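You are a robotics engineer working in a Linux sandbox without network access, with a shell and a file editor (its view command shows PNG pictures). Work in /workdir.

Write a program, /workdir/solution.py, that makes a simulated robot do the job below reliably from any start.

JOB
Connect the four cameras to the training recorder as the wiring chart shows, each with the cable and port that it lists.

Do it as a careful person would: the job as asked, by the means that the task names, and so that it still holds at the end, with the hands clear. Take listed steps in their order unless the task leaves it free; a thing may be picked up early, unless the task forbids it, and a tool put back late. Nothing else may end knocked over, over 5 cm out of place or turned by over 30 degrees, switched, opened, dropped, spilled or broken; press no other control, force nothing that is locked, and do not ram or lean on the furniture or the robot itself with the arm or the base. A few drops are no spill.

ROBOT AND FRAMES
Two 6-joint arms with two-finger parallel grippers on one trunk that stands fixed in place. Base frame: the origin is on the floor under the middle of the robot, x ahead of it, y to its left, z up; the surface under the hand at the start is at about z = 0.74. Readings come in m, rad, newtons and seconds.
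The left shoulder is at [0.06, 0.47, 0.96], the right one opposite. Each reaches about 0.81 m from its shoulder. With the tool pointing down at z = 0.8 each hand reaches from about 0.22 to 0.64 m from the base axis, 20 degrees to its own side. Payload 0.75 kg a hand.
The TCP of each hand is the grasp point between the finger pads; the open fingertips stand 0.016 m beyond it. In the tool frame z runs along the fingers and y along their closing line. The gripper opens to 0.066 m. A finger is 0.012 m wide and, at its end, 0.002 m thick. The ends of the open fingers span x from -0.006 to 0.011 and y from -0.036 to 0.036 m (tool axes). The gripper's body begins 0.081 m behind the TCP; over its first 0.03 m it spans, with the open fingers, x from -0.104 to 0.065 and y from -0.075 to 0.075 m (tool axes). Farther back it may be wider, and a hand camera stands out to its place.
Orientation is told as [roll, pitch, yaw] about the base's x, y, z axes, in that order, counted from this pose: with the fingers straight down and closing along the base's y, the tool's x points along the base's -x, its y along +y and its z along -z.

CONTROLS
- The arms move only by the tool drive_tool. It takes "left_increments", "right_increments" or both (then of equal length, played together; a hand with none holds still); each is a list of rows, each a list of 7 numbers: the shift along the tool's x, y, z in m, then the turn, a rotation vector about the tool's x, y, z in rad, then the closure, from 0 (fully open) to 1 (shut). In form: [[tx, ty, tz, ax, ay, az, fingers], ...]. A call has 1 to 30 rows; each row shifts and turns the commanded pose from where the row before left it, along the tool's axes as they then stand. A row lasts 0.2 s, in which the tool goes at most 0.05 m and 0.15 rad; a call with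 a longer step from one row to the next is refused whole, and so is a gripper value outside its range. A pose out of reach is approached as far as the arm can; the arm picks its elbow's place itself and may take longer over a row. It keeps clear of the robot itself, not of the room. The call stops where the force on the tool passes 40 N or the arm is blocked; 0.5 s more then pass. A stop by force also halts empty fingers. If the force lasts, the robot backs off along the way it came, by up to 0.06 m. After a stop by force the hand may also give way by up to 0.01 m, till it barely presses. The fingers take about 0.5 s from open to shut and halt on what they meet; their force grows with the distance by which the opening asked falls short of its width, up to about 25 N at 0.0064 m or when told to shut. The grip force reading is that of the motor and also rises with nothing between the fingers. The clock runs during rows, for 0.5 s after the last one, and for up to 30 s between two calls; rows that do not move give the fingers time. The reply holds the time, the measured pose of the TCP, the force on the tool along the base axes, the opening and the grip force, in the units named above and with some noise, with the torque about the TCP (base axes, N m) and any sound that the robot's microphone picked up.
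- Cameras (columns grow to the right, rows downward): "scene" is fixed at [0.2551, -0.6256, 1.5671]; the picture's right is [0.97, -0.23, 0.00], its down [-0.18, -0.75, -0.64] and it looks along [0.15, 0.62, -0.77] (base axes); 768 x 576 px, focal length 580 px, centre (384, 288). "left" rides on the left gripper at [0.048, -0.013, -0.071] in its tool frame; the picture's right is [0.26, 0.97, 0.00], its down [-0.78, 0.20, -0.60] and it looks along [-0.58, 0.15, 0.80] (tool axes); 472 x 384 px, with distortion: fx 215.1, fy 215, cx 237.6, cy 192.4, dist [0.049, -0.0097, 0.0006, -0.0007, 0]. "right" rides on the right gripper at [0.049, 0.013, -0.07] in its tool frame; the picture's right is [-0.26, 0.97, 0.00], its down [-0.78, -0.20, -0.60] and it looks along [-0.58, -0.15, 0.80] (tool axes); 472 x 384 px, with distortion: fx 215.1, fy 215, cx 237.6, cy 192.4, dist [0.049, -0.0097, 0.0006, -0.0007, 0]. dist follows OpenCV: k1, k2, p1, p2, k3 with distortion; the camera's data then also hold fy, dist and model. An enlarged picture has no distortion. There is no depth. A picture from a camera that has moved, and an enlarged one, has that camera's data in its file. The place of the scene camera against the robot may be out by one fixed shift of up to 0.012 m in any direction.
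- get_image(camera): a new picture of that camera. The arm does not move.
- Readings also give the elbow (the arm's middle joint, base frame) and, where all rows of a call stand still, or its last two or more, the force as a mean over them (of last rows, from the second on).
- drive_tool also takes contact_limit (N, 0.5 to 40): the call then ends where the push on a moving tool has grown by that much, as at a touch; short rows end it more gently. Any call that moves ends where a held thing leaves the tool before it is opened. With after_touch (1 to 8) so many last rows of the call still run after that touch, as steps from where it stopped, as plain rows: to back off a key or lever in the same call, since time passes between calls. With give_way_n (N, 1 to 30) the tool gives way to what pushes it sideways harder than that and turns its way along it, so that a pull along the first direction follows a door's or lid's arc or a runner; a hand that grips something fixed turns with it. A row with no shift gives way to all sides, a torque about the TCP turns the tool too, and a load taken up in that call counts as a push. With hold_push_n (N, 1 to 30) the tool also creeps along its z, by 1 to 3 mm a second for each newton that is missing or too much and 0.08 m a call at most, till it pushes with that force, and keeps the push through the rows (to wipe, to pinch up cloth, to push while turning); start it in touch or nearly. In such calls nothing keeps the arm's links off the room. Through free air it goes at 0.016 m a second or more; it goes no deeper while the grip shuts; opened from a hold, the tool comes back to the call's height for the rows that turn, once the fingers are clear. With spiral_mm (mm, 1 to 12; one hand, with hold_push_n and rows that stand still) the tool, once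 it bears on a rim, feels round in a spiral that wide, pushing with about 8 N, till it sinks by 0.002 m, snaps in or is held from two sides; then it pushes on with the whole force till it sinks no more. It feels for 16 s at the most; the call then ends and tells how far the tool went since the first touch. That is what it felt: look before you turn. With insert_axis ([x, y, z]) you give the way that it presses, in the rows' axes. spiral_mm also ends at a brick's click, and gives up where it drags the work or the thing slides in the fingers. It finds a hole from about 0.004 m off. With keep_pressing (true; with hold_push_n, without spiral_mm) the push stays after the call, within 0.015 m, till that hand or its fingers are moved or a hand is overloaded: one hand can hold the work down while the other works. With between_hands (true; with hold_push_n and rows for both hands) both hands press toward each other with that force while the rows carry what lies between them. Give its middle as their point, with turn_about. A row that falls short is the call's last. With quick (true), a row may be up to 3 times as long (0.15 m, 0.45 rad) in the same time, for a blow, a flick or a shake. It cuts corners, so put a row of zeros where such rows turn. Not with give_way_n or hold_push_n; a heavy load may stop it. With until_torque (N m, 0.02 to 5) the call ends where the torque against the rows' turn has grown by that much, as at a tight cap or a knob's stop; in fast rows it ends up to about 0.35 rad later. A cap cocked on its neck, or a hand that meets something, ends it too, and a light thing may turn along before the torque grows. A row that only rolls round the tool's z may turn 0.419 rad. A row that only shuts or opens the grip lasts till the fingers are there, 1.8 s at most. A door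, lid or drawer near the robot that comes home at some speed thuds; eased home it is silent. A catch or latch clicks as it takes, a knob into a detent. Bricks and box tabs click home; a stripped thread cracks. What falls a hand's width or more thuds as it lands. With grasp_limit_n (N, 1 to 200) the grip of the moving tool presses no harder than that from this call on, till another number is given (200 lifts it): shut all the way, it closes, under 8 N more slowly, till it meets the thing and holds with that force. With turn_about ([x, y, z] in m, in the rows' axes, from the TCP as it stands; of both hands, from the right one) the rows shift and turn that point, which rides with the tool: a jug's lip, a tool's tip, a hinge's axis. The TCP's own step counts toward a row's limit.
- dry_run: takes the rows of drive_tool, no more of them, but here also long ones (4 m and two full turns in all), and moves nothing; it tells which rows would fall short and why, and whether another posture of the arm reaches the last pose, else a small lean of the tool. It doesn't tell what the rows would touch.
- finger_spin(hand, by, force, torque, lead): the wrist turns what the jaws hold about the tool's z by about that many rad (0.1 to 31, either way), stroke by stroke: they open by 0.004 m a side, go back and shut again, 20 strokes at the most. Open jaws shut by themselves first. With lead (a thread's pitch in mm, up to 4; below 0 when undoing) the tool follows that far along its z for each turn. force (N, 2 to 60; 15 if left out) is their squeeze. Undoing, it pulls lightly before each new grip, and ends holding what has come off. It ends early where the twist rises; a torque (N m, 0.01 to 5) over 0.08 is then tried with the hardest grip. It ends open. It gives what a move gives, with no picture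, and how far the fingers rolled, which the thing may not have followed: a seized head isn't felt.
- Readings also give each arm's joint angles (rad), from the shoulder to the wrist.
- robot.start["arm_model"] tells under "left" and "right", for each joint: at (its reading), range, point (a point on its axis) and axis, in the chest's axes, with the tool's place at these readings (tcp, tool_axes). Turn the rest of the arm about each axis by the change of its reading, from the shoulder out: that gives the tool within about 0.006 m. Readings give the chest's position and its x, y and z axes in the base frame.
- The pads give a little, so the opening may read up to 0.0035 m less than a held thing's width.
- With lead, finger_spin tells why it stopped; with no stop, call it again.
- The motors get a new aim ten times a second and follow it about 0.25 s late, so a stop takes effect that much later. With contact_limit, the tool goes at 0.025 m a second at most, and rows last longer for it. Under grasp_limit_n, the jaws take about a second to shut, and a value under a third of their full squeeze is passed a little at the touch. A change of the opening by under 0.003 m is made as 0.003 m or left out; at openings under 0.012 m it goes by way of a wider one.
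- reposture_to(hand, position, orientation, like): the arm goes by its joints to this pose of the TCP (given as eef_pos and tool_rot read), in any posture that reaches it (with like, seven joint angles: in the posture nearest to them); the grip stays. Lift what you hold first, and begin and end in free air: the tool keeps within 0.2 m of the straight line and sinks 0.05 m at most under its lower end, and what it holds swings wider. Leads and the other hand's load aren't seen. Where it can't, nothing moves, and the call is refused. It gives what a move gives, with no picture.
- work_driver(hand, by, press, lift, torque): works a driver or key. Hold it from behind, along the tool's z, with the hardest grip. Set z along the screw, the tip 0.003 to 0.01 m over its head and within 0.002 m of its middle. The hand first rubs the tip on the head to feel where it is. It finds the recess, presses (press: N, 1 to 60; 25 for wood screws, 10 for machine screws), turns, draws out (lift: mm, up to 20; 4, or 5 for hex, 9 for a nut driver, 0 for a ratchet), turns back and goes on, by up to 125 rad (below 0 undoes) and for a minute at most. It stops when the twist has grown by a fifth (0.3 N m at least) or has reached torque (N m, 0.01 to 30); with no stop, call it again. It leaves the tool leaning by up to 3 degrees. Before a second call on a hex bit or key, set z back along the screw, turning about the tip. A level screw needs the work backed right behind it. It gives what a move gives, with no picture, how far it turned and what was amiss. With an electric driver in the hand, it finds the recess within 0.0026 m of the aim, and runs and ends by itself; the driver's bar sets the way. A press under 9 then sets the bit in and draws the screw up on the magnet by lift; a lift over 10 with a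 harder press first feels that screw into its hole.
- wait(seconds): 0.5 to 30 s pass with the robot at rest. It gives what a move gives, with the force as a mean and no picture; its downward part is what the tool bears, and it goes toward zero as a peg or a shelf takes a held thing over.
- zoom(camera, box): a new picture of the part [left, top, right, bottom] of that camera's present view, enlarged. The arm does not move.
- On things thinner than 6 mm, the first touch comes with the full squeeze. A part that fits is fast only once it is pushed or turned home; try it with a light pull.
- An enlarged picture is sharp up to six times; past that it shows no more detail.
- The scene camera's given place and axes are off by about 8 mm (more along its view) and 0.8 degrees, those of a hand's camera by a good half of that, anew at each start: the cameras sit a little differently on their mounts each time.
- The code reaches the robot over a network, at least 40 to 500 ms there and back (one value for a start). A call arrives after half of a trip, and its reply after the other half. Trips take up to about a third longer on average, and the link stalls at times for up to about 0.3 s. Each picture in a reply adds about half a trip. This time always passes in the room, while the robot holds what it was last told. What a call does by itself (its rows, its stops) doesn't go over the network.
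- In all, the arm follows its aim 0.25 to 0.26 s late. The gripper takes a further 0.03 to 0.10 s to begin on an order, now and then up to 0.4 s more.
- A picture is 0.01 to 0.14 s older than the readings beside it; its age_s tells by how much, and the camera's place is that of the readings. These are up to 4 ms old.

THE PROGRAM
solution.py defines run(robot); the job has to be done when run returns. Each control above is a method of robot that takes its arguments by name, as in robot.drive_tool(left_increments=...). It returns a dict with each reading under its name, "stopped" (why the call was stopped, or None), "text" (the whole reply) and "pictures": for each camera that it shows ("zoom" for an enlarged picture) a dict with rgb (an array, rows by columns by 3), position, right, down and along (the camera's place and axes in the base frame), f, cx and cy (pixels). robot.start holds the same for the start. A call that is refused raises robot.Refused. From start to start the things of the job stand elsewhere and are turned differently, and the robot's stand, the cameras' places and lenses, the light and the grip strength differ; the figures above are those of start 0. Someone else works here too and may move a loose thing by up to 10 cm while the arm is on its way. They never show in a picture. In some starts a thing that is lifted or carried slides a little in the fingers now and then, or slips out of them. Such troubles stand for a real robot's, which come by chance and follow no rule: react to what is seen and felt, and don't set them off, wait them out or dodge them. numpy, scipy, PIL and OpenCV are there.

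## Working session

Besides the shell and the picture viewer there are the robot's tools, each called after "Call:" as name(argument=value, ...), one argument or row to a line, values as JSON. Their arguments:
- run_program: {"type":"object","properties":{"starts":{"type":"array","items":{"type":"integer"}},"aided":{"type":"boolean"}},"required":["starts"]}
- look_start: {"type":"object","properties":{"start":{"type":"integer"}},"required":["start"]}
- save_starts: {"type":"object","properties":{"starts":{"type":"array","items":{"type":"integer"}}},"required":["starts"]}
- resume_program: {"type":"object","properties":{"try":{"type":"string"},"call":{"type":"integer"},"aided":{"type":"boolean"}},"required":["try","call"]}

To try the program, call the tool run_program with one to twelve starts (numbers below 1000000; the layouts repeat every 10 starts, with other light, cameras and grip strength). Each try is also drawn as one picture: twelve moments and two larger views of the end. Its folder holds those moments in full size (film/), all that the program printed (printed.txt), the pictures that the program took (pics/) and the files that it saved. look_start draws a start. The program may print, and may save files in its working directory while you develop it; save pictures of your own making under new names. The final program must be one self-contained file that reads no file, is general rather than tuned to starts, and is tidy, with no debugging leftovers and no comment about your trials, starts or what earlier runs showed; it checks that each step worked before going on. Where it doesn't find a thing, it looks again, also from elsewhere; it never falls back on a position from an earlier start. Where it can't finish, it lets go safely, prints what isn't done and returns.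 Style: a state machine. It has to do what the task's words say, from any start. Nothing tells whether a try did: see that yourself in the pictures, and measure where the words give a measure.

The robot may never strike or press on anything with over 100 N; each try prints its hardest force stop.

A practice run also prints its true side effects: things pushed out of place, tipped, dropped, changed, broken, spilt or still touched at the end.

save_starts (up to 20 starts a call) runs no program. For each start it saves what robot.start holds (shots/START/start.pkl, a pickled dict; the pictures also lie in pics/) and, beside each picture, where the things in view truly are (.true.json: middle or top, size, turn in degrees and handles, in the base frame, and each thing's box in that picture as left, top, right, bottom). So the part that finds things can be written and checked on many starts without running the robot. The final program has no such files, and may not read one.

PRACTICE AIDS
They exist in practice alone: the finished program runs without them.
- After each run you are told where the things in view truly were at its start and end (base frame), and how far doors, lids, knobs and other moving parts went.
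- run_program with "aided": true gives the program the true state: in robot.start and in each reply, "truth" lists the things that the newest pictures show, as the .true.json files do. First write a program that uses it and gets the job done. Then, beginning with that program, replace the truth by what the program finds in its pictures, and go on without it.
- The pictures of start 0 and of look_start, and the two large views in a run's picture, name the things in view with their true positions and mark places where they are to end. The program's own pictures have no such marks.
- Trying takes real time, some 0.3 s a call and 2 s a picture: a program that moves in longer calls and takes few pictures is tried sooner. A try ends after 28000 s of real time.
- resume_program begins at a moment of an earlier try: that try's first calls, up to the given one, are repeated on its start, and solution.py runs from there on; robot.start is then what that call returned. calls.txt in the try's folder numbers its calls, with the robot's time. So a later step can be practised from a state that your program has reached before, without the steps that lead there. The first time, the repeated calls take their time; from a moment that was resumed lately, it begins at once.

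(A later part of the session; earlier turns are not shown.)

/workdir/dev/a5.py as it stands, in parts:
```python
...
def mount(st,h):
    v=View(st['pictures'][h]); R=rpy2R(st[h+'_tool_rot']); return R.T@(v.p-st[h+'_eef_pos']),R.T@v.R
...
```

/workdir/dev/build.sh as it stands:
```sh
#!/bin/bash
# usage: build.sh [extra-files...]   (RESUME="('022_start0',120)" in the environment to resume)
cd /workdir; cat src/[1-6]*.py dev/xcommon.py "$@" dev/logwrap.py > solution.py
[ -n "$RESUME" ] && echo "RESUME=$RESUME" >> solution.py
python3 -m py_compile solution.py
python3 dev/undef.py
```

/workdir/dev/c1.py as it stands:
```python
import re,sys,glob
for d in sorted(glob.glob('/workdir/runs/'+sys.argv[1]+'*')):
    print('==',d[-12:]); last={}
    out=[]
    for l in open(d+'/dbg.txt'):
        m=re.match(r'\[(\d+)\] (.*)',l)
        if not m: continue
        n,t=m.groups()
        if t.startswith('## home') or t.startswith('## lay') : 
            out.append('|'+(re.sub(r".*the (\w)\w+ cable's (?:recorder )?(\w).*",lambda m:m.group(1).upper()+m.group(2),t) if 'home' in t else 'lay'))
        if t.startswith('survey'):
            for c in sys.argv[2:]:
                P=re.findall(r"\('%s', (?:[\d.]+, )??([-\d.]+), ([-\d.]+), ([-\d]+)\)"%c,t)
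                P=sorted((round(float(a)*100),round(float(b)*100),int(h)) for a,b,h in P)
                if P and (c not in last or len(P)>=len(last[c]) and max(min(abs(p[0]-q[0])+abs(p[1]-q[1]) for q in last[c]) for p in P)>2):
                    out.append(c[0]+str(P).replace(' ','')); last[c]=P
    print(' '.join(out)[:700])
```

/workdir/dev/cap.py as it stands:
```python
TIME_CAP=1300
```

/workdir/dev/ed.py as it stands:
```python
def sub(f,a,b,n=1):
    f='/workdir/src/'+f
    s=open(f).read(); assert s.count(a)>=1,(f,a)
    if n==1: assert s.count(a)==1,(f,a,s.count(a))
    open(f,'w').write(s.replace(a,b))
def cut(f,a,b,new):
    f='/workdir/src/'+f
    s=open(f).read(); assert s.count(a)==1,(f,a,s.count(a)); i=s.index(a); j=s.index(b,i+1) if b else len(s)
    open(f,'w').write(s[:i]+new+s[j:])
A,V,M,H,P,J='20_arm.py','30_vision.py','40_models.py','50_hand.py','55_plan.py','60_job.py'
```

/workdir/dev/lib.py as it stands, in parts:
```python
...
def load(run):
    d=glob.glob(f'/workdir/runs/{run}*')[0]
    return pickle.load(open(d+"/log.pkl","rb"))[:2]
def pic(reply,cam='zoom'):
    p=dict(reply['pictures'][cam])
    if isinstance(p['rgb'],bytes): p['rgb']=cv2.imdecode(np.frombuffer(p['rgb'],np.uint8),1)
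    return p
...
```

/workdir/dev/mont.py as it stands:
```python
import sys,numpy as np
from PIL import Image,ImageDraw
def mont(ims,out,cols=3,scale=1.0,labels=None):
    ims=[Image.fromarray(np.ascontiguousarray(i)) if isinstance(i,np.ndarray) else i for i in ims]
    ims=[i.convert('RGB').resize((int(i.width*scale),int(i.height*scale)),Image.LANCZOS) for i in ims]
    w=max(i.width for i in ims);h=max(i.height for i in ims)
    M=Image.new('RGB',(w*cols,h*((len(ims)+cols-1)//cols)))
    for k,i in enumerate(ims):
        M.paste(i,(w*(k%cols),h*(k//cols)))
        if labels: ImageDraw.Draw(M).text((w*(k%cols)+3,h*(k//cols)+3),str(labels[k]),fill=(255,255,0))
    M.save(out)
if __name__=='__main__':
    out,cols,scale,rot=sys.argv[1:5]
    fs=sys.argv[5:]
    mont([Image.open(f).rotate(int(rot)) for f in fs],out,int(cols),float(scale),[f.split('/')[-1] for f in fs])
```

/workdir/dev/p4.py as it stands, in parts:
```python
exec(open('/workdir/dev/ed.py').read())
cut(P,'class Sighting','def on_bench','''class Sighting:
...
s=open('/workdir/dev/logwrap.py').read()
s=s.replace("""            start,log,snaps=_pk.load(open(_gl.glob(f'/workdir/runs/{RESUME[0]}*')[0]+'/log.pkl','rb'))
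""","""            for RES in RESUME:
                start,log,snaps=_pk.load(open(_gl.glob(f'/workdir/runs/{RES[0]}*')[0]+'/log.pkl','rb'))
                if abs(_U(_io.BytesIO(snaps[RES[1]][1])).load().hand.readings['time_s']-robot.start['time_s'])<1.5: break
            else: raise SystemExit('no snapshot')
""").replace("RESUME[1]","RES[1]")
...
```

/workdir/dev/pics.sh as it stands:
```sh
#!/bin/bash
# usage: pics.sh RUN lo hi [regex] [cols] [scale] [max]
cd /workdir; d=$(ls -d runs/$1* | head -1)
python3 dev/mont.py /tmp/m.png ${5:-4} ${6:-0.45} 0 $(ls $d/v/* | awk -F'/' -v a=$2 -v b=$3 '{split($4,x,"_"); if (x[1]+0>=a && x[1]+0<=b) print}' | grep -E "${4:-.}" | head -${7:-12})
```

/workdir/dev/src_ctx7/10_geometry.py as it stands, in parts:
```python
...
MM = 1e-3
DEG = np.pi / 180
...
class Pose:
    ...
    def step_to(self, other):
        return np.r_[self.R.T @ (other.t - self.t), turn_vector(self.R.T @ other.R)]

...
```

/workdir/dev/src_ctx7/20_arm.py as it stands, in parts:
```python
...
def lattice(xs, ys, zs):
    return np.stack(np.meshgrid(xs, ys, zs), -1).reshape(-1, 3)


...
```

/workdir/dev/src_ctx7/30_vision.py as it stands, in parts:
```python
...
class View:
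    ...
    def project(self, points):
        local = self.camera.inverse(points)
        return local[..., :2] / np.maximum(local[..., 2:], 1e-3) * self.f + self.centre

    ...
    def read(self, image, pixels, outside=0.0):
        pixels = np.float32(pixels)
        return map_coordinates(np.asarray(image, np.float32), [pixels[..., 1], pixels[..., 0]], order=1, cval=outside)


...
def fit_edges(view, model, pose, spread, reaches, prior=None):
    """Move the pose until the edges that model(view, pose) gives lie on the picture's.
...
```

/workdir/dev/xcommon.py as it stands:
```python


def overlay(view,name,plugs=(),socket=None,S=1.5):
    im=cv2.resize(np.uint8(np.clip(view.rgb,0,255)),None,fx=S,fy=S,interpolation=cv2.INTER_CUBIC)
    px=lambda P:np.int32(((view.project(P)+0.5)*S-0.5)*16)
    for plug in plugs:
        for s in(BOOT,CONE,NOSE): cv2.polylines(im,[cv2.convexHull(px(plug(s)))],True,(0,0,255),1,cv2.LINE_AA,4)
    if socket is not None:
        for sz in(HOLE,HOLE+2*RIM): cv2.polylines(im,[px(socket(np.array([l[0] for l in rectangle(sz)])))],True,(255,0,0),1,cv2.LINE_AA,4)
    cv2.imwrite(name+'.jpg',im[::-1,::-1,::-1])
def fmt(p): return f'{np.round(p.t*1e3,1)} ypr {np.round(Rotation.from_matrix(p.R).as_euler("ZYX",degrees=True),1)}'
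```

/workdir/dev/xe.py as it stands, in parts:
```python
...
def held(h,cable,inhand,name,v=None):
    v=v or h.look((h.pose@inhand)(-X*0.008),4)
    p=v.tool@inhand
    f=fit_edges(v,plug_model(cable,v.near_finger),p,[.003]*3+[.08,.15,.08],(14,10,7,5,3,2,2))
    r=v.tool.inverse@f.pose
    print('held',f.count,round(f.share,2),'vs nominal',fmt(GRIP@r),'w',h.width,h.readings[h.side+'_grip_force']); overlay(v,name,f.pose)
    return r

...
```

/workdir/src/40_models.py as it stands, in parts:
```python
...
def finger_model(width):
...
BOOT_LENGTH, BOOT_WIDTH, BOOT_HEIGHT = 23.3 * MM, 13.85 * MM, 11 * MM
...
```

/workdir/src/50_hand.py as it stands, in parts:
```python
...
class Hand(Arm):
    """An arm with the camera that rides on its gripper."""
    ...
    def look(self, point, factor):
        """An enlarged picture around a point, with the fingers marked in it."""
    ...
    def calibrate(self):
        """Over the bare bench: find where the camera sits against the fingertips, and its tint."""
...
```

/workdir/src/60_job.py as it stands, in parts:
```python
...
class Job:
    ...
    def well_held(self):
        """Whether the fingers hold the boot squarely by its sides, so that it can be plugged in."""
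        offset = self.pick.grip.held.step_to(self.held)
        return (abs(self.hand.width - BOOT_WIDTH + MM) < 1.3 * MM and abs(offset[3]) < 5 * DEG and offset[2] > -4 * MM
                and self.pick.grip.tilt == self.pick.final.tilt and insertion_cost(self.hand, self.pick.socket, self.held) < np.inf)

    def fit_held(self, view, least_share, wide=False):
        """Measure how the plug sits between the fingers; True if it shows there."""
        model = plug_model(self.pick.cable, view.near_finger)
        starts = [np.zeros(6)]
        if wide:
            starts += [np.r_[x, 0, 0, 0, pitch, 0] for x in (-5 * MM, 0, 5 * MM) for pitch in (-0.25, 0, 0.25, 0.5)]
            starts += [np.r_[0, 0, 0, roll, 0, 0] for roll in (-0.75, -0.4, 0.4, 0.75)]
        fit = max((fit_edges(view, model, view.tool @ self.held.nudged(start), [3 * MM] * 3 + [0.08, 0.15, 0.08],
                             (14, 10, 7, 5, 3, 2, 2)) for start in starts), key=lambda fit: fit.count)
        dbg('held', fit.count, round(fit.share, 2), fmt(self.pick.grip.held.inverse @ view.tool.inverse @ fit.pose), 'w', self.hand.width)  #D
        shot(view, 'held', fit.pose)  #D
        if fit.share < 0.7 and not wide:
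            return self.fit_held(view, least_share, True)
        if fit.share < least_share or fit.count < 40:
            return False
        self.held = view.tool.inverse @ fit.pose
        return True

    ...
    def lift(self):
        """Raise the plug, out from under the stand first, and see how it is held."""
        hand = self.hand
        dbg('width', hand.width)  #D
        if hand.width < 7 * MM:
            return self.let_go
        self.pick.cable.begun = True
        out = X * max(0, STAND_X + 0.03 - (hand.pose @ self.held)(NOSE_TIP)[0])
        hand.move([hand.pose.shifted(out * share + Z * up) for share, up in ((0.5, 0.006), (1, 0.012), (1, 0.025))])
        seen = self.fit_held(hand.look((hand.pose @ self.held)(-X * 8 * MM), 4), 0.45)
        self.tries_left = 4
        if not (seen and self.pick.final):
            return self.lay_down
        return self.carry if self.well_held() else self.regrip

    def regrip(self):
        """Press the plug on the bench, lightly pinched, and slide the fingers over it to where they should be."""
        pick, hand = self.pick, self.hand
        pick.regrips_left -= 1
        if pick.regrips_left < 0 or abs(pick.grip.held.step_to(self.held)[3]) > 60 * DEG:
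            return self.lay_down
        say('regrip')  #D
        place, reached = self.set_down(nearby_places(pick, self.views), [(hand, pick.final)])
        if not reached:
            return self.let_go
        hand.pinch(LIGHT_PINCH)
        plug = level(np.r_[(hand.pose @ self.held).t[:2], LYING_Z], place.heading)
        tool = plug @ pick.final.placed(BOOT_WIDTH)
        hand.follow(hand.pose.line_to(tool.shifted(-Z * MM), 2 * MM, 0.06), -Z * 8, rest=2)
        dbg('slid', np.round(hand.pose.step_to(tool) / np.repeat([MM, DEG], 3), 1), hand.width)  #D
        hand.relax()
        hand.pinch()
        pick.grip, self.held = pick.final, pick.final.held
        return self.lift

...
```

View /tmp/m.png

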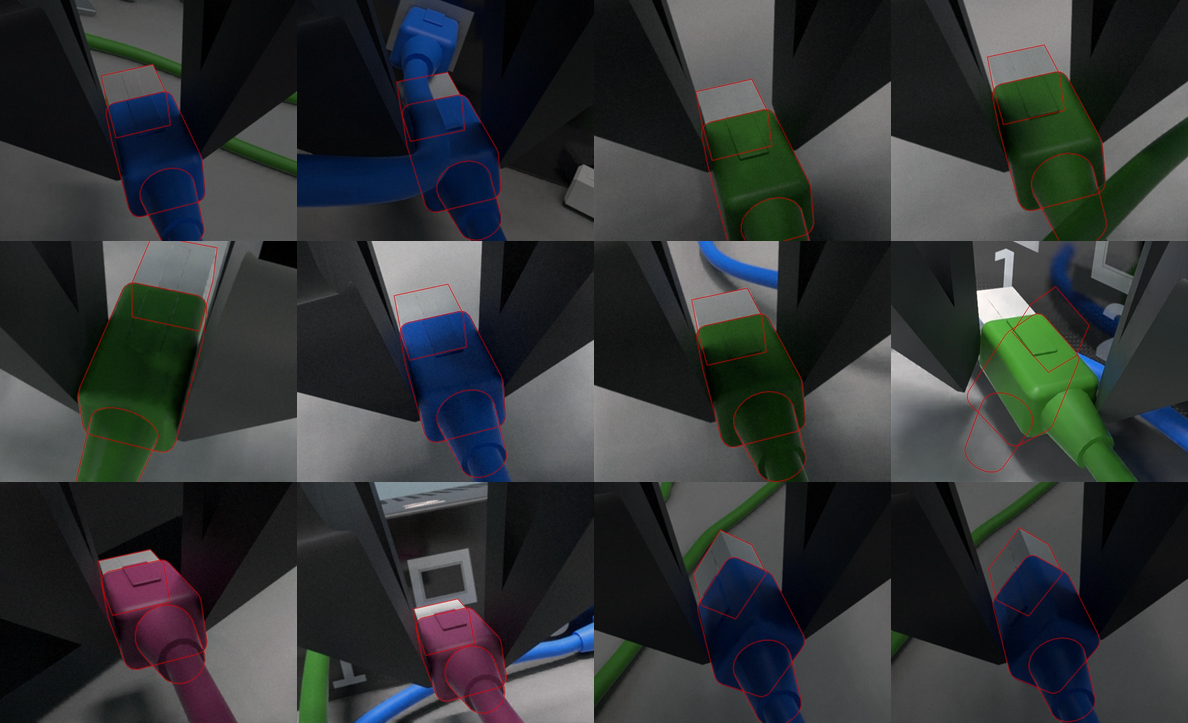

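```bash
cd /workdir; cat > /tmp/e.py <<'E'
exec(open('/workdir/dev/ed.py').read())
sub(J,'''            starts += [np.r_[x, 0, 0, 0, pitch, 0] for x in (-5 * MM, 0, 5 * MM) for pitch in (-0.25, 0, 0.25, 0.5)]
            starts += [np.r_[0, 0, 0, roll, 0, 0] for roll in (-0.75, -0.4, 0.4, 0.75)]
''','''            starts += [np.r_[x * MM, 0, z * MM, 0, pitch, 0] for x, z, pitch in lattice([-5, 0, 5], [0, -4], [-0.25, 0, 0.25, 0.5])]
            starts += [np.r_[0, 0, 0, roll, 0, 0] for roll in (-0.75, -0.4, 0.4, 0.75, 1.57)]
            starts += [self.held.step_to(self.pick.grip.tool.inverse)]
''')
sub(J,'''        if not (seen and self.pick.final):
            return self.lay_down
        return self.carry if self.well_held() else self.regrip
''','''        if not self.pick.final:
            return self.lay_down
        return self.carry if seen and self.well_held() else self.regrip
''')
sub(J,"if pick.regrips_left < 0 or abs(pick.grip.held.step_to(self.held)[3]) > 60 * DEG:","if pick.regrips_left < 0 or hand.width < BOOT_HEIGHT or abs(pick.grip.held.step_to(self.held)[3]) > 60 * DEG:")
E
python3 /tmp/e.py; dev/build.sh dev/cap.py
```

```text
(no output)
```

Call:
run_program(
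  starts=[106,107,108,109],
)

```text
start 106: the program ran to its end; ended at 749 s after 497 calls; force stops 0; side effects: none; picture: runs/037_start106/film.png
truly, at the start (base frame, m): red network cable middle [0.382, 0.337, 0.743]; red plug middle [0.28, 0.184, 0.745], turned 154.0 degrees; red plug middle [0.323, 0.163, 0.745], turned 154.0 degrees; green network cable middle [0.448, -0.232, 0.743]; green plug middle [0.385, -0.072, 0.745], turned 33.0 degrees; green plug middle [0.425, -0.046, 0.745], turned 33.0 degrees; orange network cable middle [0.317, 0.252, 0.746]; orange plug middle [0.392, 0.085, 0.745], turned -147.0 degrees; orange plug middle [0.432, 0.111, 0.745], turned -147.0 degrees; purple network cable middle [0.271, -0.175, 0.743]; purple plug middle [0.306, 0.006, 0.745], turned -18.0 degrees; purple plug middle [0.351, -0.009, 0.745], turned -18.0 degrees
truly, at the end (base frame, m): red network cable middle [0.354, 0.186, 0.751]; red plug middle [0.506, -0.007, 0.772], turned -92.0 degrees; red plug middle [0.507, 0.38, 0.772], turned -89.0 degrees; green network cable middle [0.349, 0.094, 0.754]; green plug middle [0.507, 0.245, 0.772], turned -89.0 degrees; green plug middle [0.507, 0.064, 0.772], turned -89.0 degrees; orange network cable middle [0.335, -0.133, 0.752]; orange plug middle [0.507, -0.225, 0.772], turned -89.0 degrees; orange plug middle [0.507, -0.043, 0.772], turned -92.0 degrees; purple network cable middle [0.353, -0.163, 0.756]; purple plug middle [0.507, 0.028, 0.772], turned -89.0 degrees; purple plug middle [0.507, -0.36, 0.772], turned -91.0 degrees

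start 107: the program ran to its end; ended at 892 s after 538 calls; force stops 2, the hardest at 40 N; side effects: none; picture: runs/037_start107/film.png
truly, at the start (base frame, m): red network cable middle [0.272, 0.256, 0.743]; red plug middle [0.222, 0.079, 0.745], turned 172.0 degrees; red plug middle [0.27, 0.072, 0.745], turned 172.0 degrees; green network cable middle [0.429, -0.195, 0.743]; green plug middle [0.393, -0.043, 0.745], turned 38.0 degrees; green plug middle [0.431, -0.013, 0.745], turned 38.0 degrees; orange network cable middle [0.412, 0.297, 0.744]; orange plug middle [0.38, 0.119, 0.745], turned 175.0 degrees; orange plug middle [0.428, 0.115, 0.745], turned 175.0 degrees; purple network cable middle [0.259, -0.359, 0.743]; purple plug middle [0.232, -0.177, 0.745], turned 1.0 degrees; purple plug middle [0.28, -0.176, 0.745], turned 1.0 degrees
truly, at the end (base frame, m): red network cable middle [0.303, 0.186, 0.754]; red plug middle [0.457, -0.008, 0.772], turned -90.0 degrees; red plug middle [0.457, 0.38, 0.772], turned -89.0 degrees; green network cable middle [0.29, 0.197, 0.751]; green plug middle [0.456, 0.245, 0.772], turned -89.0 degrees; green plug middle [0.457, 0.064, 0.772], turned -90.0 degrees; orange network cable middle [0.38, -0.087, 0.752]; orange plug middle [0.457, -0.224, 0.772], turned -92.0 degrees; orange plug middle [0.457, -0.044, 0.772], turned -89.0 degrees; purple network cable middle [0.303, -0.166, 0.751]; purple plug middle [0.456, 0.028, 0.772], turned -88.0 degrees; purple plug middle [0.456, -0.359, 0.772], turned -92.0 degrees; teal t-shirt middle [0.321, -0.736, 0.786], its own corners (two of the hem, then the upper outer ends) [[0.364, -0.638, 0.742], [0.346, -0.67, 0.741], [0.281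, -0.639, 0.771], [0.296, -0.64, 0.744]], the middle of its top edge [0.3, -0.795, 0.819], 12% lying open

start 108: the program ran to its end; ended at 1333 s after 768 calls; force stops 36, the hardest at 59 N; side effects: none; picture: runs/037_start108/film.png
truly, at the start (base frame, m): red network cable middle [0.294, 0.218, 0.743]; red plug middle [0.194, 0.064, 0.745], turned 155.0 degrees; red plug middle [0.237, 0.043, 0.745], turned 155.0 degrees; green network cable middle [0.336, -0.179, 0.743]; green plug middle [0.314, 0.004, 0.745], turned -1.0 degrees; green plug middle [0.362, 0.003, 0.745], turned -1.0 degrees; orange network cable middle [0.419, 0.376, 0.744]; orange plug middle [0.373, 0.203, 0.745], turned 164.0 degrees; orange plug middle [0.419, 0.189, 0.745], turned 164.0 degrees; purple network cable middle [0.249, -0.245, 0.743]; purple plug middle [0.253, -0.061, 0.745], turned -9.0 degrees; purple plug middle [0.3, -0.068, 0.745], turned -9.0 degrees
truly, at the end (base frame, m): red network cable middle [0.263, 0.228, 0.743]; red plug middle [0.176, 0.068, 0.745], turned 154.0 degrees; red plug middle [0.189, 0.062, 0.746], turned 154.0 degrees; green network cable middle [0.327, -0.193, 0.743]; green plug middle [0.258, -0.016, 0.745], turned 23.0 degrees; green plug middle [0.382, -0.011, 0.746], turned -12.0 degrees; orange network cable middle [0.314, 0.044, 0.745]; orange plug middle [0.454, 0.055, 0.746], turned -19.0 degrees; orange plug middle [0.418, 0.025, 0.746], turned -74.0 degrees; purple network cable middle [0.246, -0.246, 0.743]; purple plug middle [0.249, -0.06, 0.745], turned -6.0 degrees; purple plug middle [0.265, -0.07, 0.745], turned 8.0 degrees
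Not done: the orange cable's camera is not connected.
Not done: the orange cable's recorder port is not connected.
Not done: the green cable's camera is not connected.
Not done: the green cable's recorder port is not connected.
Not done: the red cable's camera is not connected.
Not done: the red cable's recorder port is not connected.
Not done: the purple cable's camera is not connected.
Not done: the purple cable's recorder port is not connected.

start 109: the program ran to its end; ended at 1012 s after 679 calls; force stops 0; side effects: none; picture: runs/037_start109/film.png
truly, at the start (base frame, m): red network cable middle [0.222, 0.334, 0.744]; red plug middle [0.184, 0.15, 0.745], turned 177.0 degrees; red plug middle [0.227, 0.155, 0.745], turned 173.0 degrees; green network cable middle [0.388, -0.323, 0.743]; green plug middle [0.375, -0.149, 0.745], turned 12.0 degrees; green plug middle [0.422, -0.139, 0.745], turned 12.0 degrees; orange network cable middle [0.32, 0.281, 0.744]; orange plug middle [0.38, 0.107, 0.745], turned -156.0 degrees; orange plug middle [0.422, 0.128, 0.745], turned -152.0 degrees; purple network cable middle [0.282, -0.201, 0.743]; purple plug middle [0.291, -0.017, 0.745], turned -10.0 degrees; purple plug middle [0.338, -0.026, 0.745], turned -10.0 degrees
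truly, at the end (base frame, m): red network cable middle [0.146, -0.117, 0.545]; green network cable middle [0.283, 0.182, 0.751]; green plug middle [0.457, 0.245, 0.772], turned -90.0 degrees; green plug middle [0.456, 0.064, 0.772], turned -90.0 degrees; orange network cable middle [0.282, -0.163, 0.753]; orange plug middle [0.457, -0.226, 0.772], turned -88.0 degrees; orange plug middle [0.457, -0.044, 0.772], turned -89.0 degrees; purple network cable middle [0.305, -0.165, 0.752]; purple plug middle [0.456, 0.028, 0.772], turned -90.0 degrees; purple plug middle [0.457, -0.36, 0.772], turned -90.0 degrees
Not done: the red cable's camera is not connected.
Not done: the red cable's recorder port is not connected.
```

```bash
cd /workdir; python3 dev/brief.py 037 | cut -c1-130 | head -120
```

```text
== 037_start106
62 Oc L (25,0,0) r [.397 .072] -56 g l >(43..-15.)
84 Oc R (25,15,0) d25 [.428 -.01 ] -44 g l e HOME
121 Op R (40,15,0) d40 [.504 .096] 24 g l e HOME
154 Rc L (21,0,0) d21 [.319 .152] -116 g l e HOME
190 Rp L (40,0,0) d40 [.34 .277] -92 g l e HOME
225 Gc R (25,0,0) r [.377 -.07 ] 124 g l >(43.10.6.)
248 Gc L (25,-15,0) d25 [.412 .109] 88 g l RG >(397.134.783.5) l RG >(397.134.783.5) l >(45.18.75.)
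288 Gc L (25,0,0) d25 [.446 .175] 80 g l e HOME
328 tug Gp R 15 (8,0,0) [.511 .122] 28. w.0036 >(45.12.6.)
350 Gp L (25,-30,-9) d25 [.507 .052] 60 g l e HOME
386 Pc R (21,0,0) d21 [.35 -.002] 72 g l e HOME
420 Pp R (25,0,0) r [.351 -.017] 56 g l >(41.-8.-15.)
442 Pp L (40,-15,-9) d40 [.425 -.055] 24 g l e HOME INSPECT
== 037_start107
67 Gc R (17,0,0) r [.379 -.036] 128 g l >(33.10.105.)
89 Gc L (21,-15,0) d21 [.328 .089] 116 g l RG >(33.105.4101.) l e HOME
134 Gp L (25,-15,0) d25 [.447 .086] 48 g l e HOME
170 Pc R (21,0,0) d21 [.273 -.166] 88 g l e HOME
203 Pp R (40,15,9) d40 [.238 -.211] 80 g l >(33.4.6.)
228 Pp L (21,0,0) d21 [.329 .038] 60 g l e HOME
263 Oc L (25,0,0) r [.373 .11 ] -92 g l >(39.-10.-75.)
286 Oc R (21,0,0) d21 [.385 -.099] -84 g l e HOME
322 Op L (32,54,0) r [.449 .095] -84
324 tug Op L 3 (-12,-25,12) [.451 .095] -92. w.0038 >(35.-10.-105.)
345 Op R (21,15,0) d21 [.329 -.092] -128 g l e !stop !stop not home [24.4 .5 5. ] RG >(333.2-91.4-94.5) l RG >(333.2-91.4-94.5) l 
413 Op R (25,0,9) d25 [.325 -.173] -76 g l e HOME
449 Rc L (21,0,0) d21 [.262 .063] -96 g l e HOME
482 Rp L (32,-42,-9) d32 [.24 .144] -56 g l e HOME INSPECT
== 037_start108
64 Oc L (17,0,0) r [.383 .18 ] -104 g !stop !stop l >(43.-6.-45.)
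93 Oc R (21,42,9) d21 [.43 -.021] -96
95 Oc R (-5,0,0) d25 [.424 -.012] -100
97 Oc R (21,30,17) d21 [.422 -.009] -96 g !stop !stop l RG >(434.7-27.4-23.3) l RG >(434.7-27.4-23.3) !stop l >(43.-16.-9.)
139 Op R (25,0,0) d25 [.429 -.147] -84 g !stop !stop l RG >(433.2-165.4-84.1)
165 Oc R (25,0,0) d25 [.426 -.159] -80 g !stop !stop l RG >(43.8-176.-81.4) l RG >(43.8-176.-81.4) l >(43.-20.-75.)
208 Oc R (25,0,0) d25 [.424 -.178] -80 g !stop !stop l RG >(429.6-196.9-79.) !stop l RG >(429.6-196.9-79.) l >(43.-36.-6.)
251 Oc R (25,0,0) d25 [.421 -.338] -68 g !stop !stop l RG >(427.8-348.7-68.7) !stop l RG >(427.8-348.7-68.7) !stop l >(27.-36.-105
293 Op R (25,0,-17) d25 [.473 .026] 76
307 Oc R (25,0,0) d25 [.275 -.353] -108 g !stop !stop l RG >(299.1-375.5-109.2) l RG >(299.1-375.5-109.2) l >(43.-30.-45.)
355 Oc R (25,0,0) d25 [.417 -.303] -64 g !stop !stop l RG >(41.8-328.2-65.3) l RG >(41.8-328.2-65.3) l >(43.2.9.)
416 Oc R (25,-15,-9) d25 [.454 .013] 104
424 Oc R (25,0,-9) d25 [.458 .012] 88 g !stop
453 Oc R (25,0,0) d25 [.431 -.184] -100 g !stop l RG >(426.8-188.3-86.9)
480 Oc R (25,0,-9) d25 [.455 .002] 84 g !stop
489 Op R (-5,0,9) d25 [.453 -.047] -116
491 Op R (25,-15,-9) d25 [.463 -.003] 84 g !stop
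520 Op R (21,54,9) d21 [.452 -.051] -116
522 Op R (25,-15,-9) d25 [.465 -.002] 84 g !stop
551 Op R (-5,0,9) d25 [.453 -.047] -116
553 Op R (25,0,-9) d25 [.464 .002] 80
555 tug Op R 7 (8,0,0) [.47 .01] 52. w.0032 >(41.10.75.) !stop
577 Oc R (21,0,9) d21 [.417 -.117] -92 g !stop !stop l RG >(407.6-163.2-92.5) l RG >(407.6-163.2-92.5) l >(45.-14.-6.)
620 Oc R (25,0,-9) d25 [.471 .077] 64 g !stop
631 Oc R (25,0,-9) d25 [.471 .078] 60 g !stop
640 Oc R (21,0,0) d21 [.425 -.13 ] -84 g !stop !stop l RG >(431.-161.6-81.8) l RG >(431.-161.6-81.8) l >(33.-22.-105.)
683 Oc R (25,0,0) d25 [.331 -.202] -104 g !stop !stop l RG >(344.1-233.5-103.4) l RG >(344.1-233.5-103.4) l >(43.-22.-6.)
726 Oc R (25,0,0) d25 [.413 -.198] -80 g !stop !stop l RG >(403.2-203.3-8.2) l RG >(403.2-203.3-8.2) l >(33.8.12.)
== 037_start109
86 Oc L (25,0,0) r [.39 .097] -64 g l >(43.-6.-45.)
108 Oc R (25,0,9) d25 [.422 -.065] -68 g l e HOME
143 Op R (17,-15,17) d17 [.476 -.157] -84 g
155 Op R (17,-15,17) d17 [.477 -.157] -84 g
168 tug Op L 12 (8,0,0) [.477 -.157] -52. w.0038 >(43.-8.-45.)
191 Op R (32,0,0) d32 [.464 -.053] -36 g l e not home [.7 5.5 2.1] e HOME
242 Gc R (25,-15,0) r [.382 -.134] 100 g l >(37.12.9.)
265 Gc L (21,0,0) d21 [.367 .119] 96 g l e HOME
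298 tug Gp L 5 (8,0,-12) [.467 .088] 6. w.0041 >(43.10.6.)
318 Gp L (25,-15,-17) d25 [.463 .031] 68 g l RG >(421.566.639.2) l RG >(421.566.639.2) l >(35.12.105.)
357 Gp L (40,0,0) d40 [.421 -.14 ] -36 g l e not home [.1 -9.5 1.6] e HOME
407 Pc R (21,0,0) d21 [.319 -.007] 92
409 tug Pc R 1 (8,0,0) [.32 -.006] 88. w.0035 >(39.-10.75.)
429 Pc R (21,0,0) d21 [.389 -.097] 72 g l e HOME
462 Pp L (25,-15,0) d25 [.337 .007] 56 g l e HOME INSPECT INSPECT INSPECT INSPECT INSPECT
```

```bash
cd /workdir; awk -F'[][]' '$2<=112' runs/037_start108/dbg.txt | grep -E "calibrated|chart|reconciled|sockets|lying|down|width|held|stopped" | sed "s/the \(.\)[a-z]* cable's/\1/g" | cut -c1-190 | awk 'NR<9 || NR>13' | head -44
```

```text
[4] calibrated left [ 6.177 -3.351  4.678] [1.039 1.016 0.945]
[8] calibrated right [-2.359 -6.627 15.024] [1.054 1.008 0.938]
[8] -- read_chart t 14 cpu 1
[10] chart right [ 23.255 142.476  -1.086] [-1.998 -2.01  -2.01  -2.045]
[12] chart right [-99.324  22.335 142.806] [0. 0. 0. 0.]
[15] chart left [-98.906  23.769] [2.291 2.045 1.591 1.432]
[17] reconciled 1 rms 0.25 last [-0.  -0.   4.5  2.   0.6  0. ] [-0.   0.3  0.5  1.1 -0.8  0.6  0.   0.  -0. ]
[18] reconciled 3 rms 0.26 last [ 0.   0.  -0.7  1.5 -1.1 -0.5] [ 0.   0.3  0.6  1.6 -1.2  0.9  0.   0.  -0. ]
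[27] reconciled 13 rms 0.3 last [-0.  -0.  -0.  -0.1 -0.3  0. ] [-0.3 -1.2 -0.5 -0.2 -0.2 -0.1  0.1  0.2 -0. ]
[29] reconciled 14 rms 0.47 last [ 0.6  0.3 -1.3 -0.8 -2.6  0.1] [-0.6 -0.4 -1.7 -1.4 -0.7  0.5 -0.4  0.5  0. ]
[31] reconciled 15 rms 0.48 last [ 0.  -0.   0.3  0.7 -0.2 -0. ] [-0.8  0.1 -2.4 -1.2 -0.5 -0.4 -0.3  0.5 -0. ]
[33] reconciled 16 rms 0.56 last [ 0.7  2.7  0.5  0.2 -1.5  0.2] [-0.3 -0.1 -1.8 -1.9 -0.5  0.7  0.1  1.   0. ]
[35] reconciled 17 rms 0.59 last [ 0.   0.   0.7  1.2 -0.7 -0. ] [-0.3  0.5 -2.7 -1.6 -0.2 -0.   0.   1.1 -0. ]
[37] reconciled 19 rms 0.7 last [ 1.4  3.6  1.5  0.3 -1.2  0.1] [-0.2  0.6 -2.7 -1.9 -0.1  0.2  0.2  1.5  0. ]
[39] reconciled 22 rms 0.73 last [-0.  -0.   0.9  0.8 -0.2  0. ] [-0.1  0.1 -2.  -1.7 -0.3 -0.4  0.2  1.3 -0. ]
[41] reconciled 25 rms 0.74 last [ 0.7  4.   1.5  0.2 -0.8  0.1] [-0.  -0.3 -1.  -1.8 -0.4  1.2  0.7  1.5  0. ]
[43] reconciled 27 rms 0.78 last [ 0.4 -1.8  3.4  0.4 -0.4 -0.2] [ 0.  -0.4 -0.8 -1.7 -0.3  1.5  0.8  1.5  0.1]
[46] reconciled 28 rms 0.78 last [-0.1 -0.  -0.1  0.7 -0.7 -0.2] [-1.7 -0.9  0.2  5.2 -0.4  1.2  0.   0.3 -0. ]
[48] reconciled 29 rms 0.8 last [-0.4 -0.3 -0.1  1.2 -2.   0.5] [-2.9 -0.7 -0.1  5.7 -2.5 -0.  -0.4  0.2  0. ]
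[50] reconciled 30 rms 0.79 last [-0.1 -0.  -0.2 -0.3 -0.3 -0.1] [-3.  -0.8 -0.   5.7 -2.5 -0.2 -0.4  0.4  0. ]
[52] reconciled 31 rms 0.79 last [ 0.1 -1.1 -0.1 -0.2 -0.4 -0.1] [-3.  -0.8 -0.1  5.7 -2.4 -0.3 -0.5  0.6  0. ]
[54] reconciled 33 rms 0.77 last [ 0.2  0.2  0.3 -0.6 -0.5 -0.2] [-2.9 -0.5 -0.5  5.8 -2.3 -0.5 -0.6  0.8  0. ]
[56] reconciled 35 rms 0.79 last [ 0.  -1.8  1.  -0.2 -0.8 -0.2] [-3.  -0.4 -0.6  5.7 -2.2 -0.6 -0.5  1.1  0. ]
[58] reconciled 38 rms 0.81 last [ 0.2  0.3 -0.2 -0.   0.   0.1] [-2.8 -0.3 -0.8  5.7 -2.  -0.3 -0.8  1.2  0. ]
[60] reconciled 41 rms 0.82 last [ 0.2 -3.   0.7 -0.2 -0.4 -0.1] [-2.8 -0.4 -0.5  5.8 -1.9 -0.2 -0.6  1.2  0. ]
[60] sockets [("o camera", '[ 491.1 -226.8  772. ] ypr [0.2 0.  0. ]'), ("o recorder port", '[490.9 -48.  772. ] ypr [0.1 0.  0. ]'), ("g camera", '[489.6 245.  772. ] ypr [0.4 0.  0. ]'), (
[68] lying 135 1.0 [384.  185.8 742.3] ypr [-105.7    0.2    1.1]
[70] lying 177 1.0 [383.3 185.7 742.2] ypr [-105.7    0.2    1. ]
[74]    [stopped] stopped in row 2 (left hand): the force on the tool passed its limit at 40 N (the readings are from after the stop); the commanded pose is now the mea
[74] down [ 1.2  0.1  6.9 -2.3 -0.6  2.4]
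[78]    [stopped] stopped in row 2 (left hand): the force on the tool passed its limit at 43 N (the readings are from after the stop); the commanded pose is now the mea
[79] down again [ 1.5 -2.6  6.8 10.6  2.3  6.3]
[80] width 0.0128
[82] held 8 0.04 [0.  0.3 0.1] ypr [ 3.  -0.6 -0.1] w 0.0128
[82] held 38 0.21 [-6.  -0.9 -0.7] ypr [3.8 7.  0.4] w 0.0128
[82] -- lay_down t 145 cpu 9
[82] ## lay down  [430.  -60.  745.5] ypr [-45.   0.   0.]
[101] lying 159 0.95 [419.6 -11.9 736.5] ypr [-98.5   1.4  -1.9]
[103] lying 166 0.82 [419.7 -12.4 736. ] ypr [-98.3   3.4   1.6]
[106]    [stopped] stopped in row 3 (right hand): the force on the tool passed its limit at 40 N (the readings are from after the stop); the commanded pose is now the me
[106] down [ -5.4  -1.6  18.5   3.4 -12.6  -3.4]
[109]    [stopped] stopped in row 3 (right hand): the force on the tool passed its limit at 40 N (the readings are from after the stop); the commanded pose is now the me
[110] down again [ -5.   -2.1  18.5   7.7 -12.2  15.4]
[111] width 0.0128
```

```bash
cd /workdir; for s in 106 107 109; do grep -E "held|slid|## regrip" runs/037_start$s/dbg.txt | grep -B2 -A2 "regrip" | grep -v "^--" | cut -c1-110 | head -16; echo; done
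```

```text
[237] held 146 0.9 [-0.1 -0.1  0.5] ypr [-0.4  0.6  0.2] w 0.013
[262] held 138 0.91 [-1.3  0.1  3.1] ypr [ 0.5 -1.1  0.8] w 0.013
[262] ## regrip
[266] slid [ 0.5  0.2 -1.5 -0.   0.4 -0.2] 0.0139
[270] held 121 0.8 [-1.4  0.1  3.1] ypr [ 0.4 -1.   0.7] w 0.013
[270] ## regrip
[274] slid [ 0.7 -0.  -1.6 -0.2  0.3 -0.2] 0.0137
[278] held 115 0.77 [-1.4  0.   3.1] ypr [ 0.3 -1.   0.5] w 0.013

[101] held 136 0.81 [-1.  -0.3  0.9] ypr [-1.1  0.6  0.1] w 0.0129
[104] held 97 0.95 [-0.3  0.1  0.8] ypr [-0.2 -3.3 -0.1] w 0.0129
[104] ## regrip
[108] slid [-0.5  0.3 -2.6 -0.2  0.1 -0.3] 0.0137
[112] held 132 0.79 [-0.8 -0.   0.9] ypr [-0.1  0.4 -0.3] w 0.0129
[387] held 28 0.31 [ 4.   2.2 -2. ] ypr [ 3.  -8.1  1.3] w 0.0125
[387] held 48 0.59 [ 0.2  1.2 -6.7] ypr [1.7 1.6 1.1] w 0.0125
[387] ## regrip
[391] slid [ 0.4  1.  -2.1 -0.6  0.7 -0.3] 0.0137
[395] held 62 0.36 [-6.7 -0.1  0.7] ypr [-0.   9.1  2.2] w 0.0129
[395] held 110 0.68 [-8.6  0.1  1.4] ypr [0.  8.8 0.3] w 0.0129
[395] ## regrip
[399] slid [ 0.6 -0.8 -2.4 -0.3  0.6 -0.6] 0.0137
[403] held 82 0.46 [-7.  -0.2  3.2] ypr [-0.5  7.   0.1] w 0.0129

[331] held 69 0.4 [-5.2 -0.5 -0. ] ypr [-2.  -1.  -4.1] w 0.013
[331] held 169 0.97 [-8.3 -0.3 -0.2] ypr [-1.   0.9 -1.1] w 0.013
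[331] ## regrip
[335] slid [ 4.1 -1.  -4.1  0.9  0.   0.4] 0.0138
[339] held 143 0.81 [-7.8 -0.   0. ] ypr [ 0.3 -1.4 -0.4] w 0.0127
[339] ## regrip
[343] slid [ 5.7 -1.5 -5.   0.4  0.3  0.4] 0.0138
[347] held 129 0.73 [-7.5  0.1 -0.1] ypr [ 0.7  0.2 -0. ] w 0.0127
```

```bash
cd /workdir; grep -h calibrated runs/03[017]*/dbg.txt | cut -c1-60 | awk '{printf "%s | ", $0} NR%2==0{print ""}'; python3 dev/c1.py 037_start109 red; cat > dev/c6.py <<'E'
exec(open('/workdir/dev/lib.py').read())
ims=[]
for run in sys.argv[1:]:
    start,log=load(run); rd=dict(start); done=set()
    class Rb:
        def zoom(s,camera,box): return {'pictures':{'zoom':pic(s.e[3])}}
    rb=Rb(); rb.start=start; H={s:Hand(rb,s,rd) for s in('left','right')}
    for e in log[:14]:
        if e[0]=='zoom' and e[2]['camera'] not in done:
            rb.e=e; h=H[e[2]['camera']]
            if h.calibrate():
                done.add(h.side); v=h.look(np.zeros(3),2)
                im=cv2.resize(np.uint8(np.clip(v.rgb,0,255)),None,fx=1.4,fy=1.4)
                for g in finger_model(h.width)(v,v.tool):
                    for p in v.project(v.tool(g.points)): cv2.circle(im,tuple(np.int32((p+.5)*1.4)),1,(255,0,0),-1)
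                ims.append(im); f=fit_edges(v,finger_model(h.width),v.tool,[6*MM]*3+[1e-4]*3,(3,2)); print(run,h.side,h.offset*1e3,f.count,round(f.share,2),h.width,round(h.lens['f']),h.mount.t*1e3)
        elif e[0]!='zoom': rd.update(e[3])
mont(ims,'/tmp/m.png',2,1.0)
E
python3 dev/c6.py 037_start108
```

```text
[4] calibrated left [-0.796 -0.216  3.147] [1.006 1.008 0.98 | [8] calibrated right [0.976 7.872 3.027] [1.039 1.007 0.955] | 
[4] calibrated left [ 1.152 -5.07  11.103] [1.038 1.003 0.95 | [8] calibrated right [-1.233  1.245 -2.242] [1.017 1.014 0.9 | 
[4] calibrated left [-2.425  0.804 14.874] [1.043 0.994 0.96 | [8] calibrated right [ 0.363  2.606 -0.476] [1.051 1.002 0.9 | 
[4] calibrated left [-0.004  0.118 -4.258] [1.024 1.019 0.95 | [8] calibrated right [-2.035 -1.714  3.904] [1.036 1.023 0.9 | 
[4] calibrated left [-1.982  0.621  9.37 ] [0.994 1.006 1.   | [8] calibrated right [ 2.505  4.239 10.325] [1.007 1.002 0.9 | 
[4] calibrated left [-4.847  2.056 -4.752] [1.016 1.023 0.96 | [8] calibrated right [-2.456 -0.656  0.575] [1.053 1.011 0.9 | 
[4] calibrated left [-4.014 -1.841 -1.918] [1.07  1.    0.92 | [8] calibrated right [-0.84   2.326 -4.46 ] [0.994 1.024 0.9 | 
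[4] calibrated left [ 0.068 -1.499 -3.866] [1.13  0.998 0.87 | [8] calibrated right [2.832 5.752 7.75 ] [1.064 1.026 0.91 ] | 
[4] calibrated left [ 6.177 -3.351  4.678] [1.039 1.016 0.94 | [8] calibrated right [-2.359 -6.627 15.024] [1.054 1.008 0.9 | 
[4] calibrated left [ 3.584 -4.67   3.061] [1.024 1.012 0.96 | [8] calibrated right [ 0.948  2.516 -6.519] [0.989 1.008 1.0 | 
== 037_start109
r[(19,14,-88),(23,14,-96)] |lay |Oc |lay |Op |lay |Gc |lay |lay |lay |lay |Gp |lay |Pc |Pp
037_start108 left [ 6.2 -3.4  4.7] 58 0.59 0.066 215 [ 47.7 -13.  -70.8]
037_start108 right [-2.4 -6.6 15. ] 74 0.65 0.066 215 [ 48.1  11.9 -70.2]
```

View /tmp/m.png

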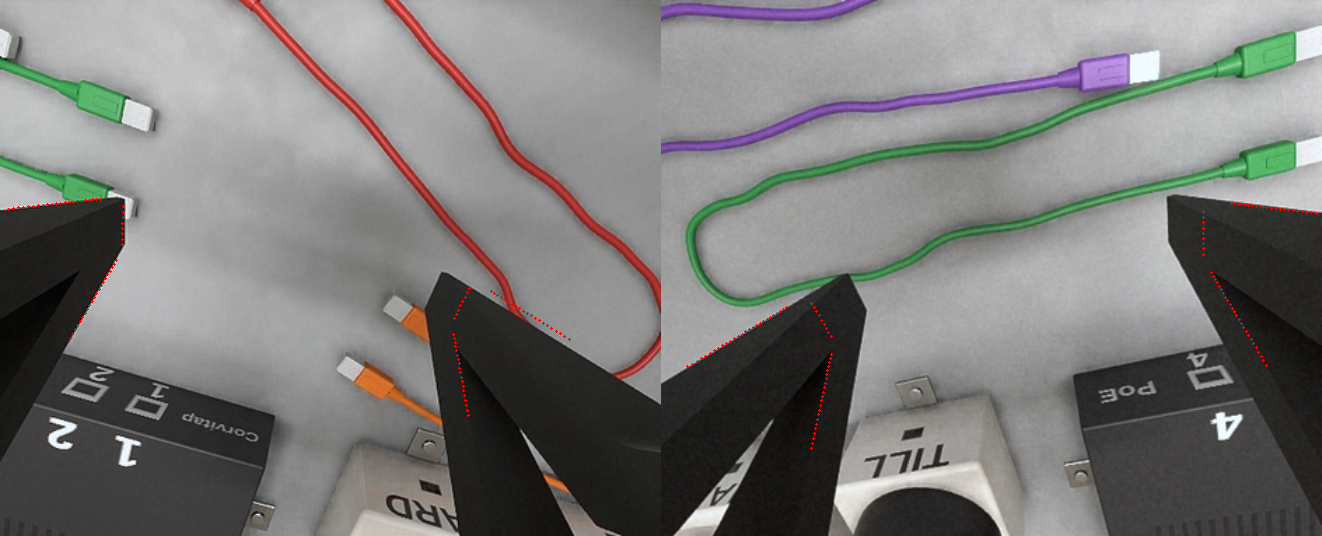

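View /workdir/runs/037_start109/film.png

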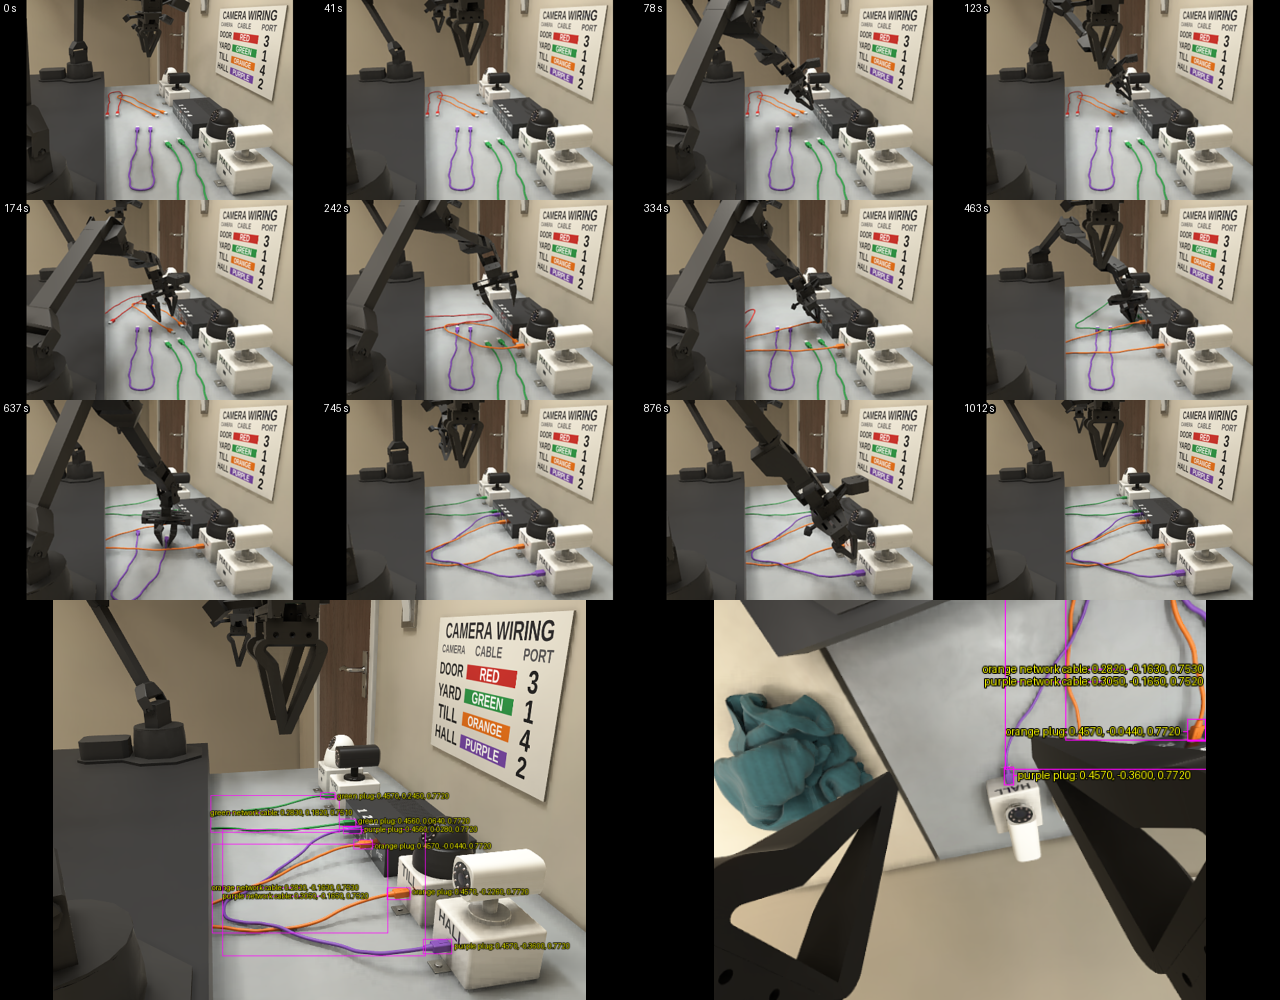

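```bash
cd /workdir; awk -F'[][]' '$2>=360 && $2<=388' runs/037_start107/dbg.txt | grep -E "enter|shove|socket|held|stopped|text" | cut -c1-150 | head -24; echo; awk -F'[][]' '($2>=146 && $2<=152) || ($2>=204 && $2<=218) || ($2>=370 && $2<=384)' runs/037_start109/dbg.txt | grep -E "lying|route|enter|shove|socket|held|stopped|text" | cut -c1-170 | head -24; dev/pics.sh 037_start107 360 388 "align|stuck" 4 0.45 4
```

```text
[362] held 96 1.0 [ 4.3  0.1 -2.2] ypr [ 0.8 -5.4  0.2] w 0.0129
[362] socket 0.9 100 1.0 [463.5 -43.3 770.9] ypr [ 0.  -0.4 -0.1] tip [-29.2   5.2  -1.6]
[364] socket 0.91 106 0.96 [462.7 -43.5 771.2] ypr [ 0.4  0.5 -0. ] tip [-10.6   4.3  -3.7]
[364] -- enter t 605 cpu 32
[369] enter [-2.5 -0.8  4.3] [0.5 0.2 3.4] [1.4 0.6 5.3] [ 2.9 -0.3 -0.3] [ 3.6  0.3 -0.1]
[370] shove 5 [7.2 0.2 0.1] [-0.2 -0.1  0.2] [-8.2, -4.1, 1.5]
[371] shove 6 [ 8.2  0.2 -0.1] [-0.5  0.3  0.3] [-17.4, -14.4, 3.1]
[372] shove 10 [10.   0.7  0.7] [-0.6  0.1  0.2] [-24.8, -16.6, 4.2]
[373] shove 11 [10.5  0.7  0.5] [-0.9  0.3  0.2] [-30.0, -22.0, 4.5]
[374] shove 15 [11.2  0.7  0.7] [-0.7  0.1 -0.3] [-31.9, -19.8, 4.0]
[375]    [stopped] stopped in row 7 (right hand): the force on the tool passed its limit at 40 N (the readings are from after the stop); the commanded
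[375] shove 19 [12.8  0.8  0.7] [-0.8 -0.  -0.1] [7.2, 10.4, 4.0]
[376] shove 23 [18.9  0.4  2.1] [-0.8 -0.9  0.8] [-32.8, -13.4, -1.3]
[377]    [stopped] stopped in row 4 (right hand): the force on the tool passed its limit at 40 N (the readings are from after the stop); the commanded
[377] shove 24 [24.7  0.8  4.9] [-0.5 -1.3  0.6] [6.6, 7.8, 3.7]
[380] shove -5 [23.9  0.5  4.8] [-0.3 -0.4  0.5] [24.3, 20.4, -13.2]
[381] shove -9 [22.2 -0.1  4.7] [-0. -0.  0.] [20.3, 10.7, -12.9]
[382] shove -10 [3.8 8.3 5.3] [0.1 1.2 0.6] [12.4, 17.2, -4.7]
[383] shove -11 [-17.3  17.8   5.3] [0.  1.7 0.7] [10.0, 13.7, -5.3]
[387] held 28 0.31 [ 4.   2.2 -2. ] ypr [ 3.  -8.1  1.3] w 0.0125
[387] held 48 0.59 [ 0.2  1.2 -6.7] ypr [1.7 1.6 1.1] w 0.0125

[147] lying 78 0.62 [ 481.9 -159.4  746.2] ypr [-82.8   0.5   0.7]
[149] lying 0 0.0 [ 481.9 -159.4  746.2] ypr [-82.8   0.5   0. ]
[206] held 99 0.99 [-0.1 -0.1  0.7] ypr [-0.2 -2.7  0.1] w 0.0127
[206] socket 0.92 135 1.0 [477.5 -39.9 771.4] ypr [ 0.2 -0.6 -0.2] tip [-29.1   5.2  -5.2]
[208] socket 0.91 124 1.0 [477.3 -40.1 772. ] ypr [ 0.6 -0.2 -0.2] tip [-13.1   6.   -3.8]
[208] -- enter t 317 cpu 22
[215] enter [-3.1 -1.7  4.8] [0.3 0.4 4.3] [0.9 0.9 3.9] [0.9 3.9 0.8] [0.7 3.1 1.2] [ 1.   2.2 -1.9] [1.  3.1 1.5]
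[216] shove 5 [0.9 5.  1.2] [-0.2  0.4  0.2] [-16.9, -14.5, 4.5]
[371] held 54 0.57 [ 1.2  0.1 -0.5] ypr [-0.4  6.6  0.1] w 0.0127
[371] held 56 0.58 [ 0.  -0.  -0.2] ypr [ 0.1  7.  -0.3] w 0.0127
[371] socket 0.96 82 1.0 [475.4  66.4 770.6] ypr [ 0.8 -0.   0. ] tip [-31.1  -3.8  -4.1]
[373] socket 0.95 69 1.0 [475.6  67.2 770.7] ypr [ 1.  -0.1 -0. ] tip [-11.9  -3.7  -3.5]
[373] -- enter t 561 cpu 35
[380] enter [-3.7  2.4  0.6] [-0.  -3.2  4.2] [-0.  -3.2  4.3] [-0.3 -3.9  0.1] [-0.  -3.3 -0.3] [ 0.2 -4.4 -0.1] [-0.  -5.6  1.6]
[381] shove 5 [-0.1 -8.5  1.3] [-0.6  0.5  0.3] [-14.6, 12.8, 7.1]
```

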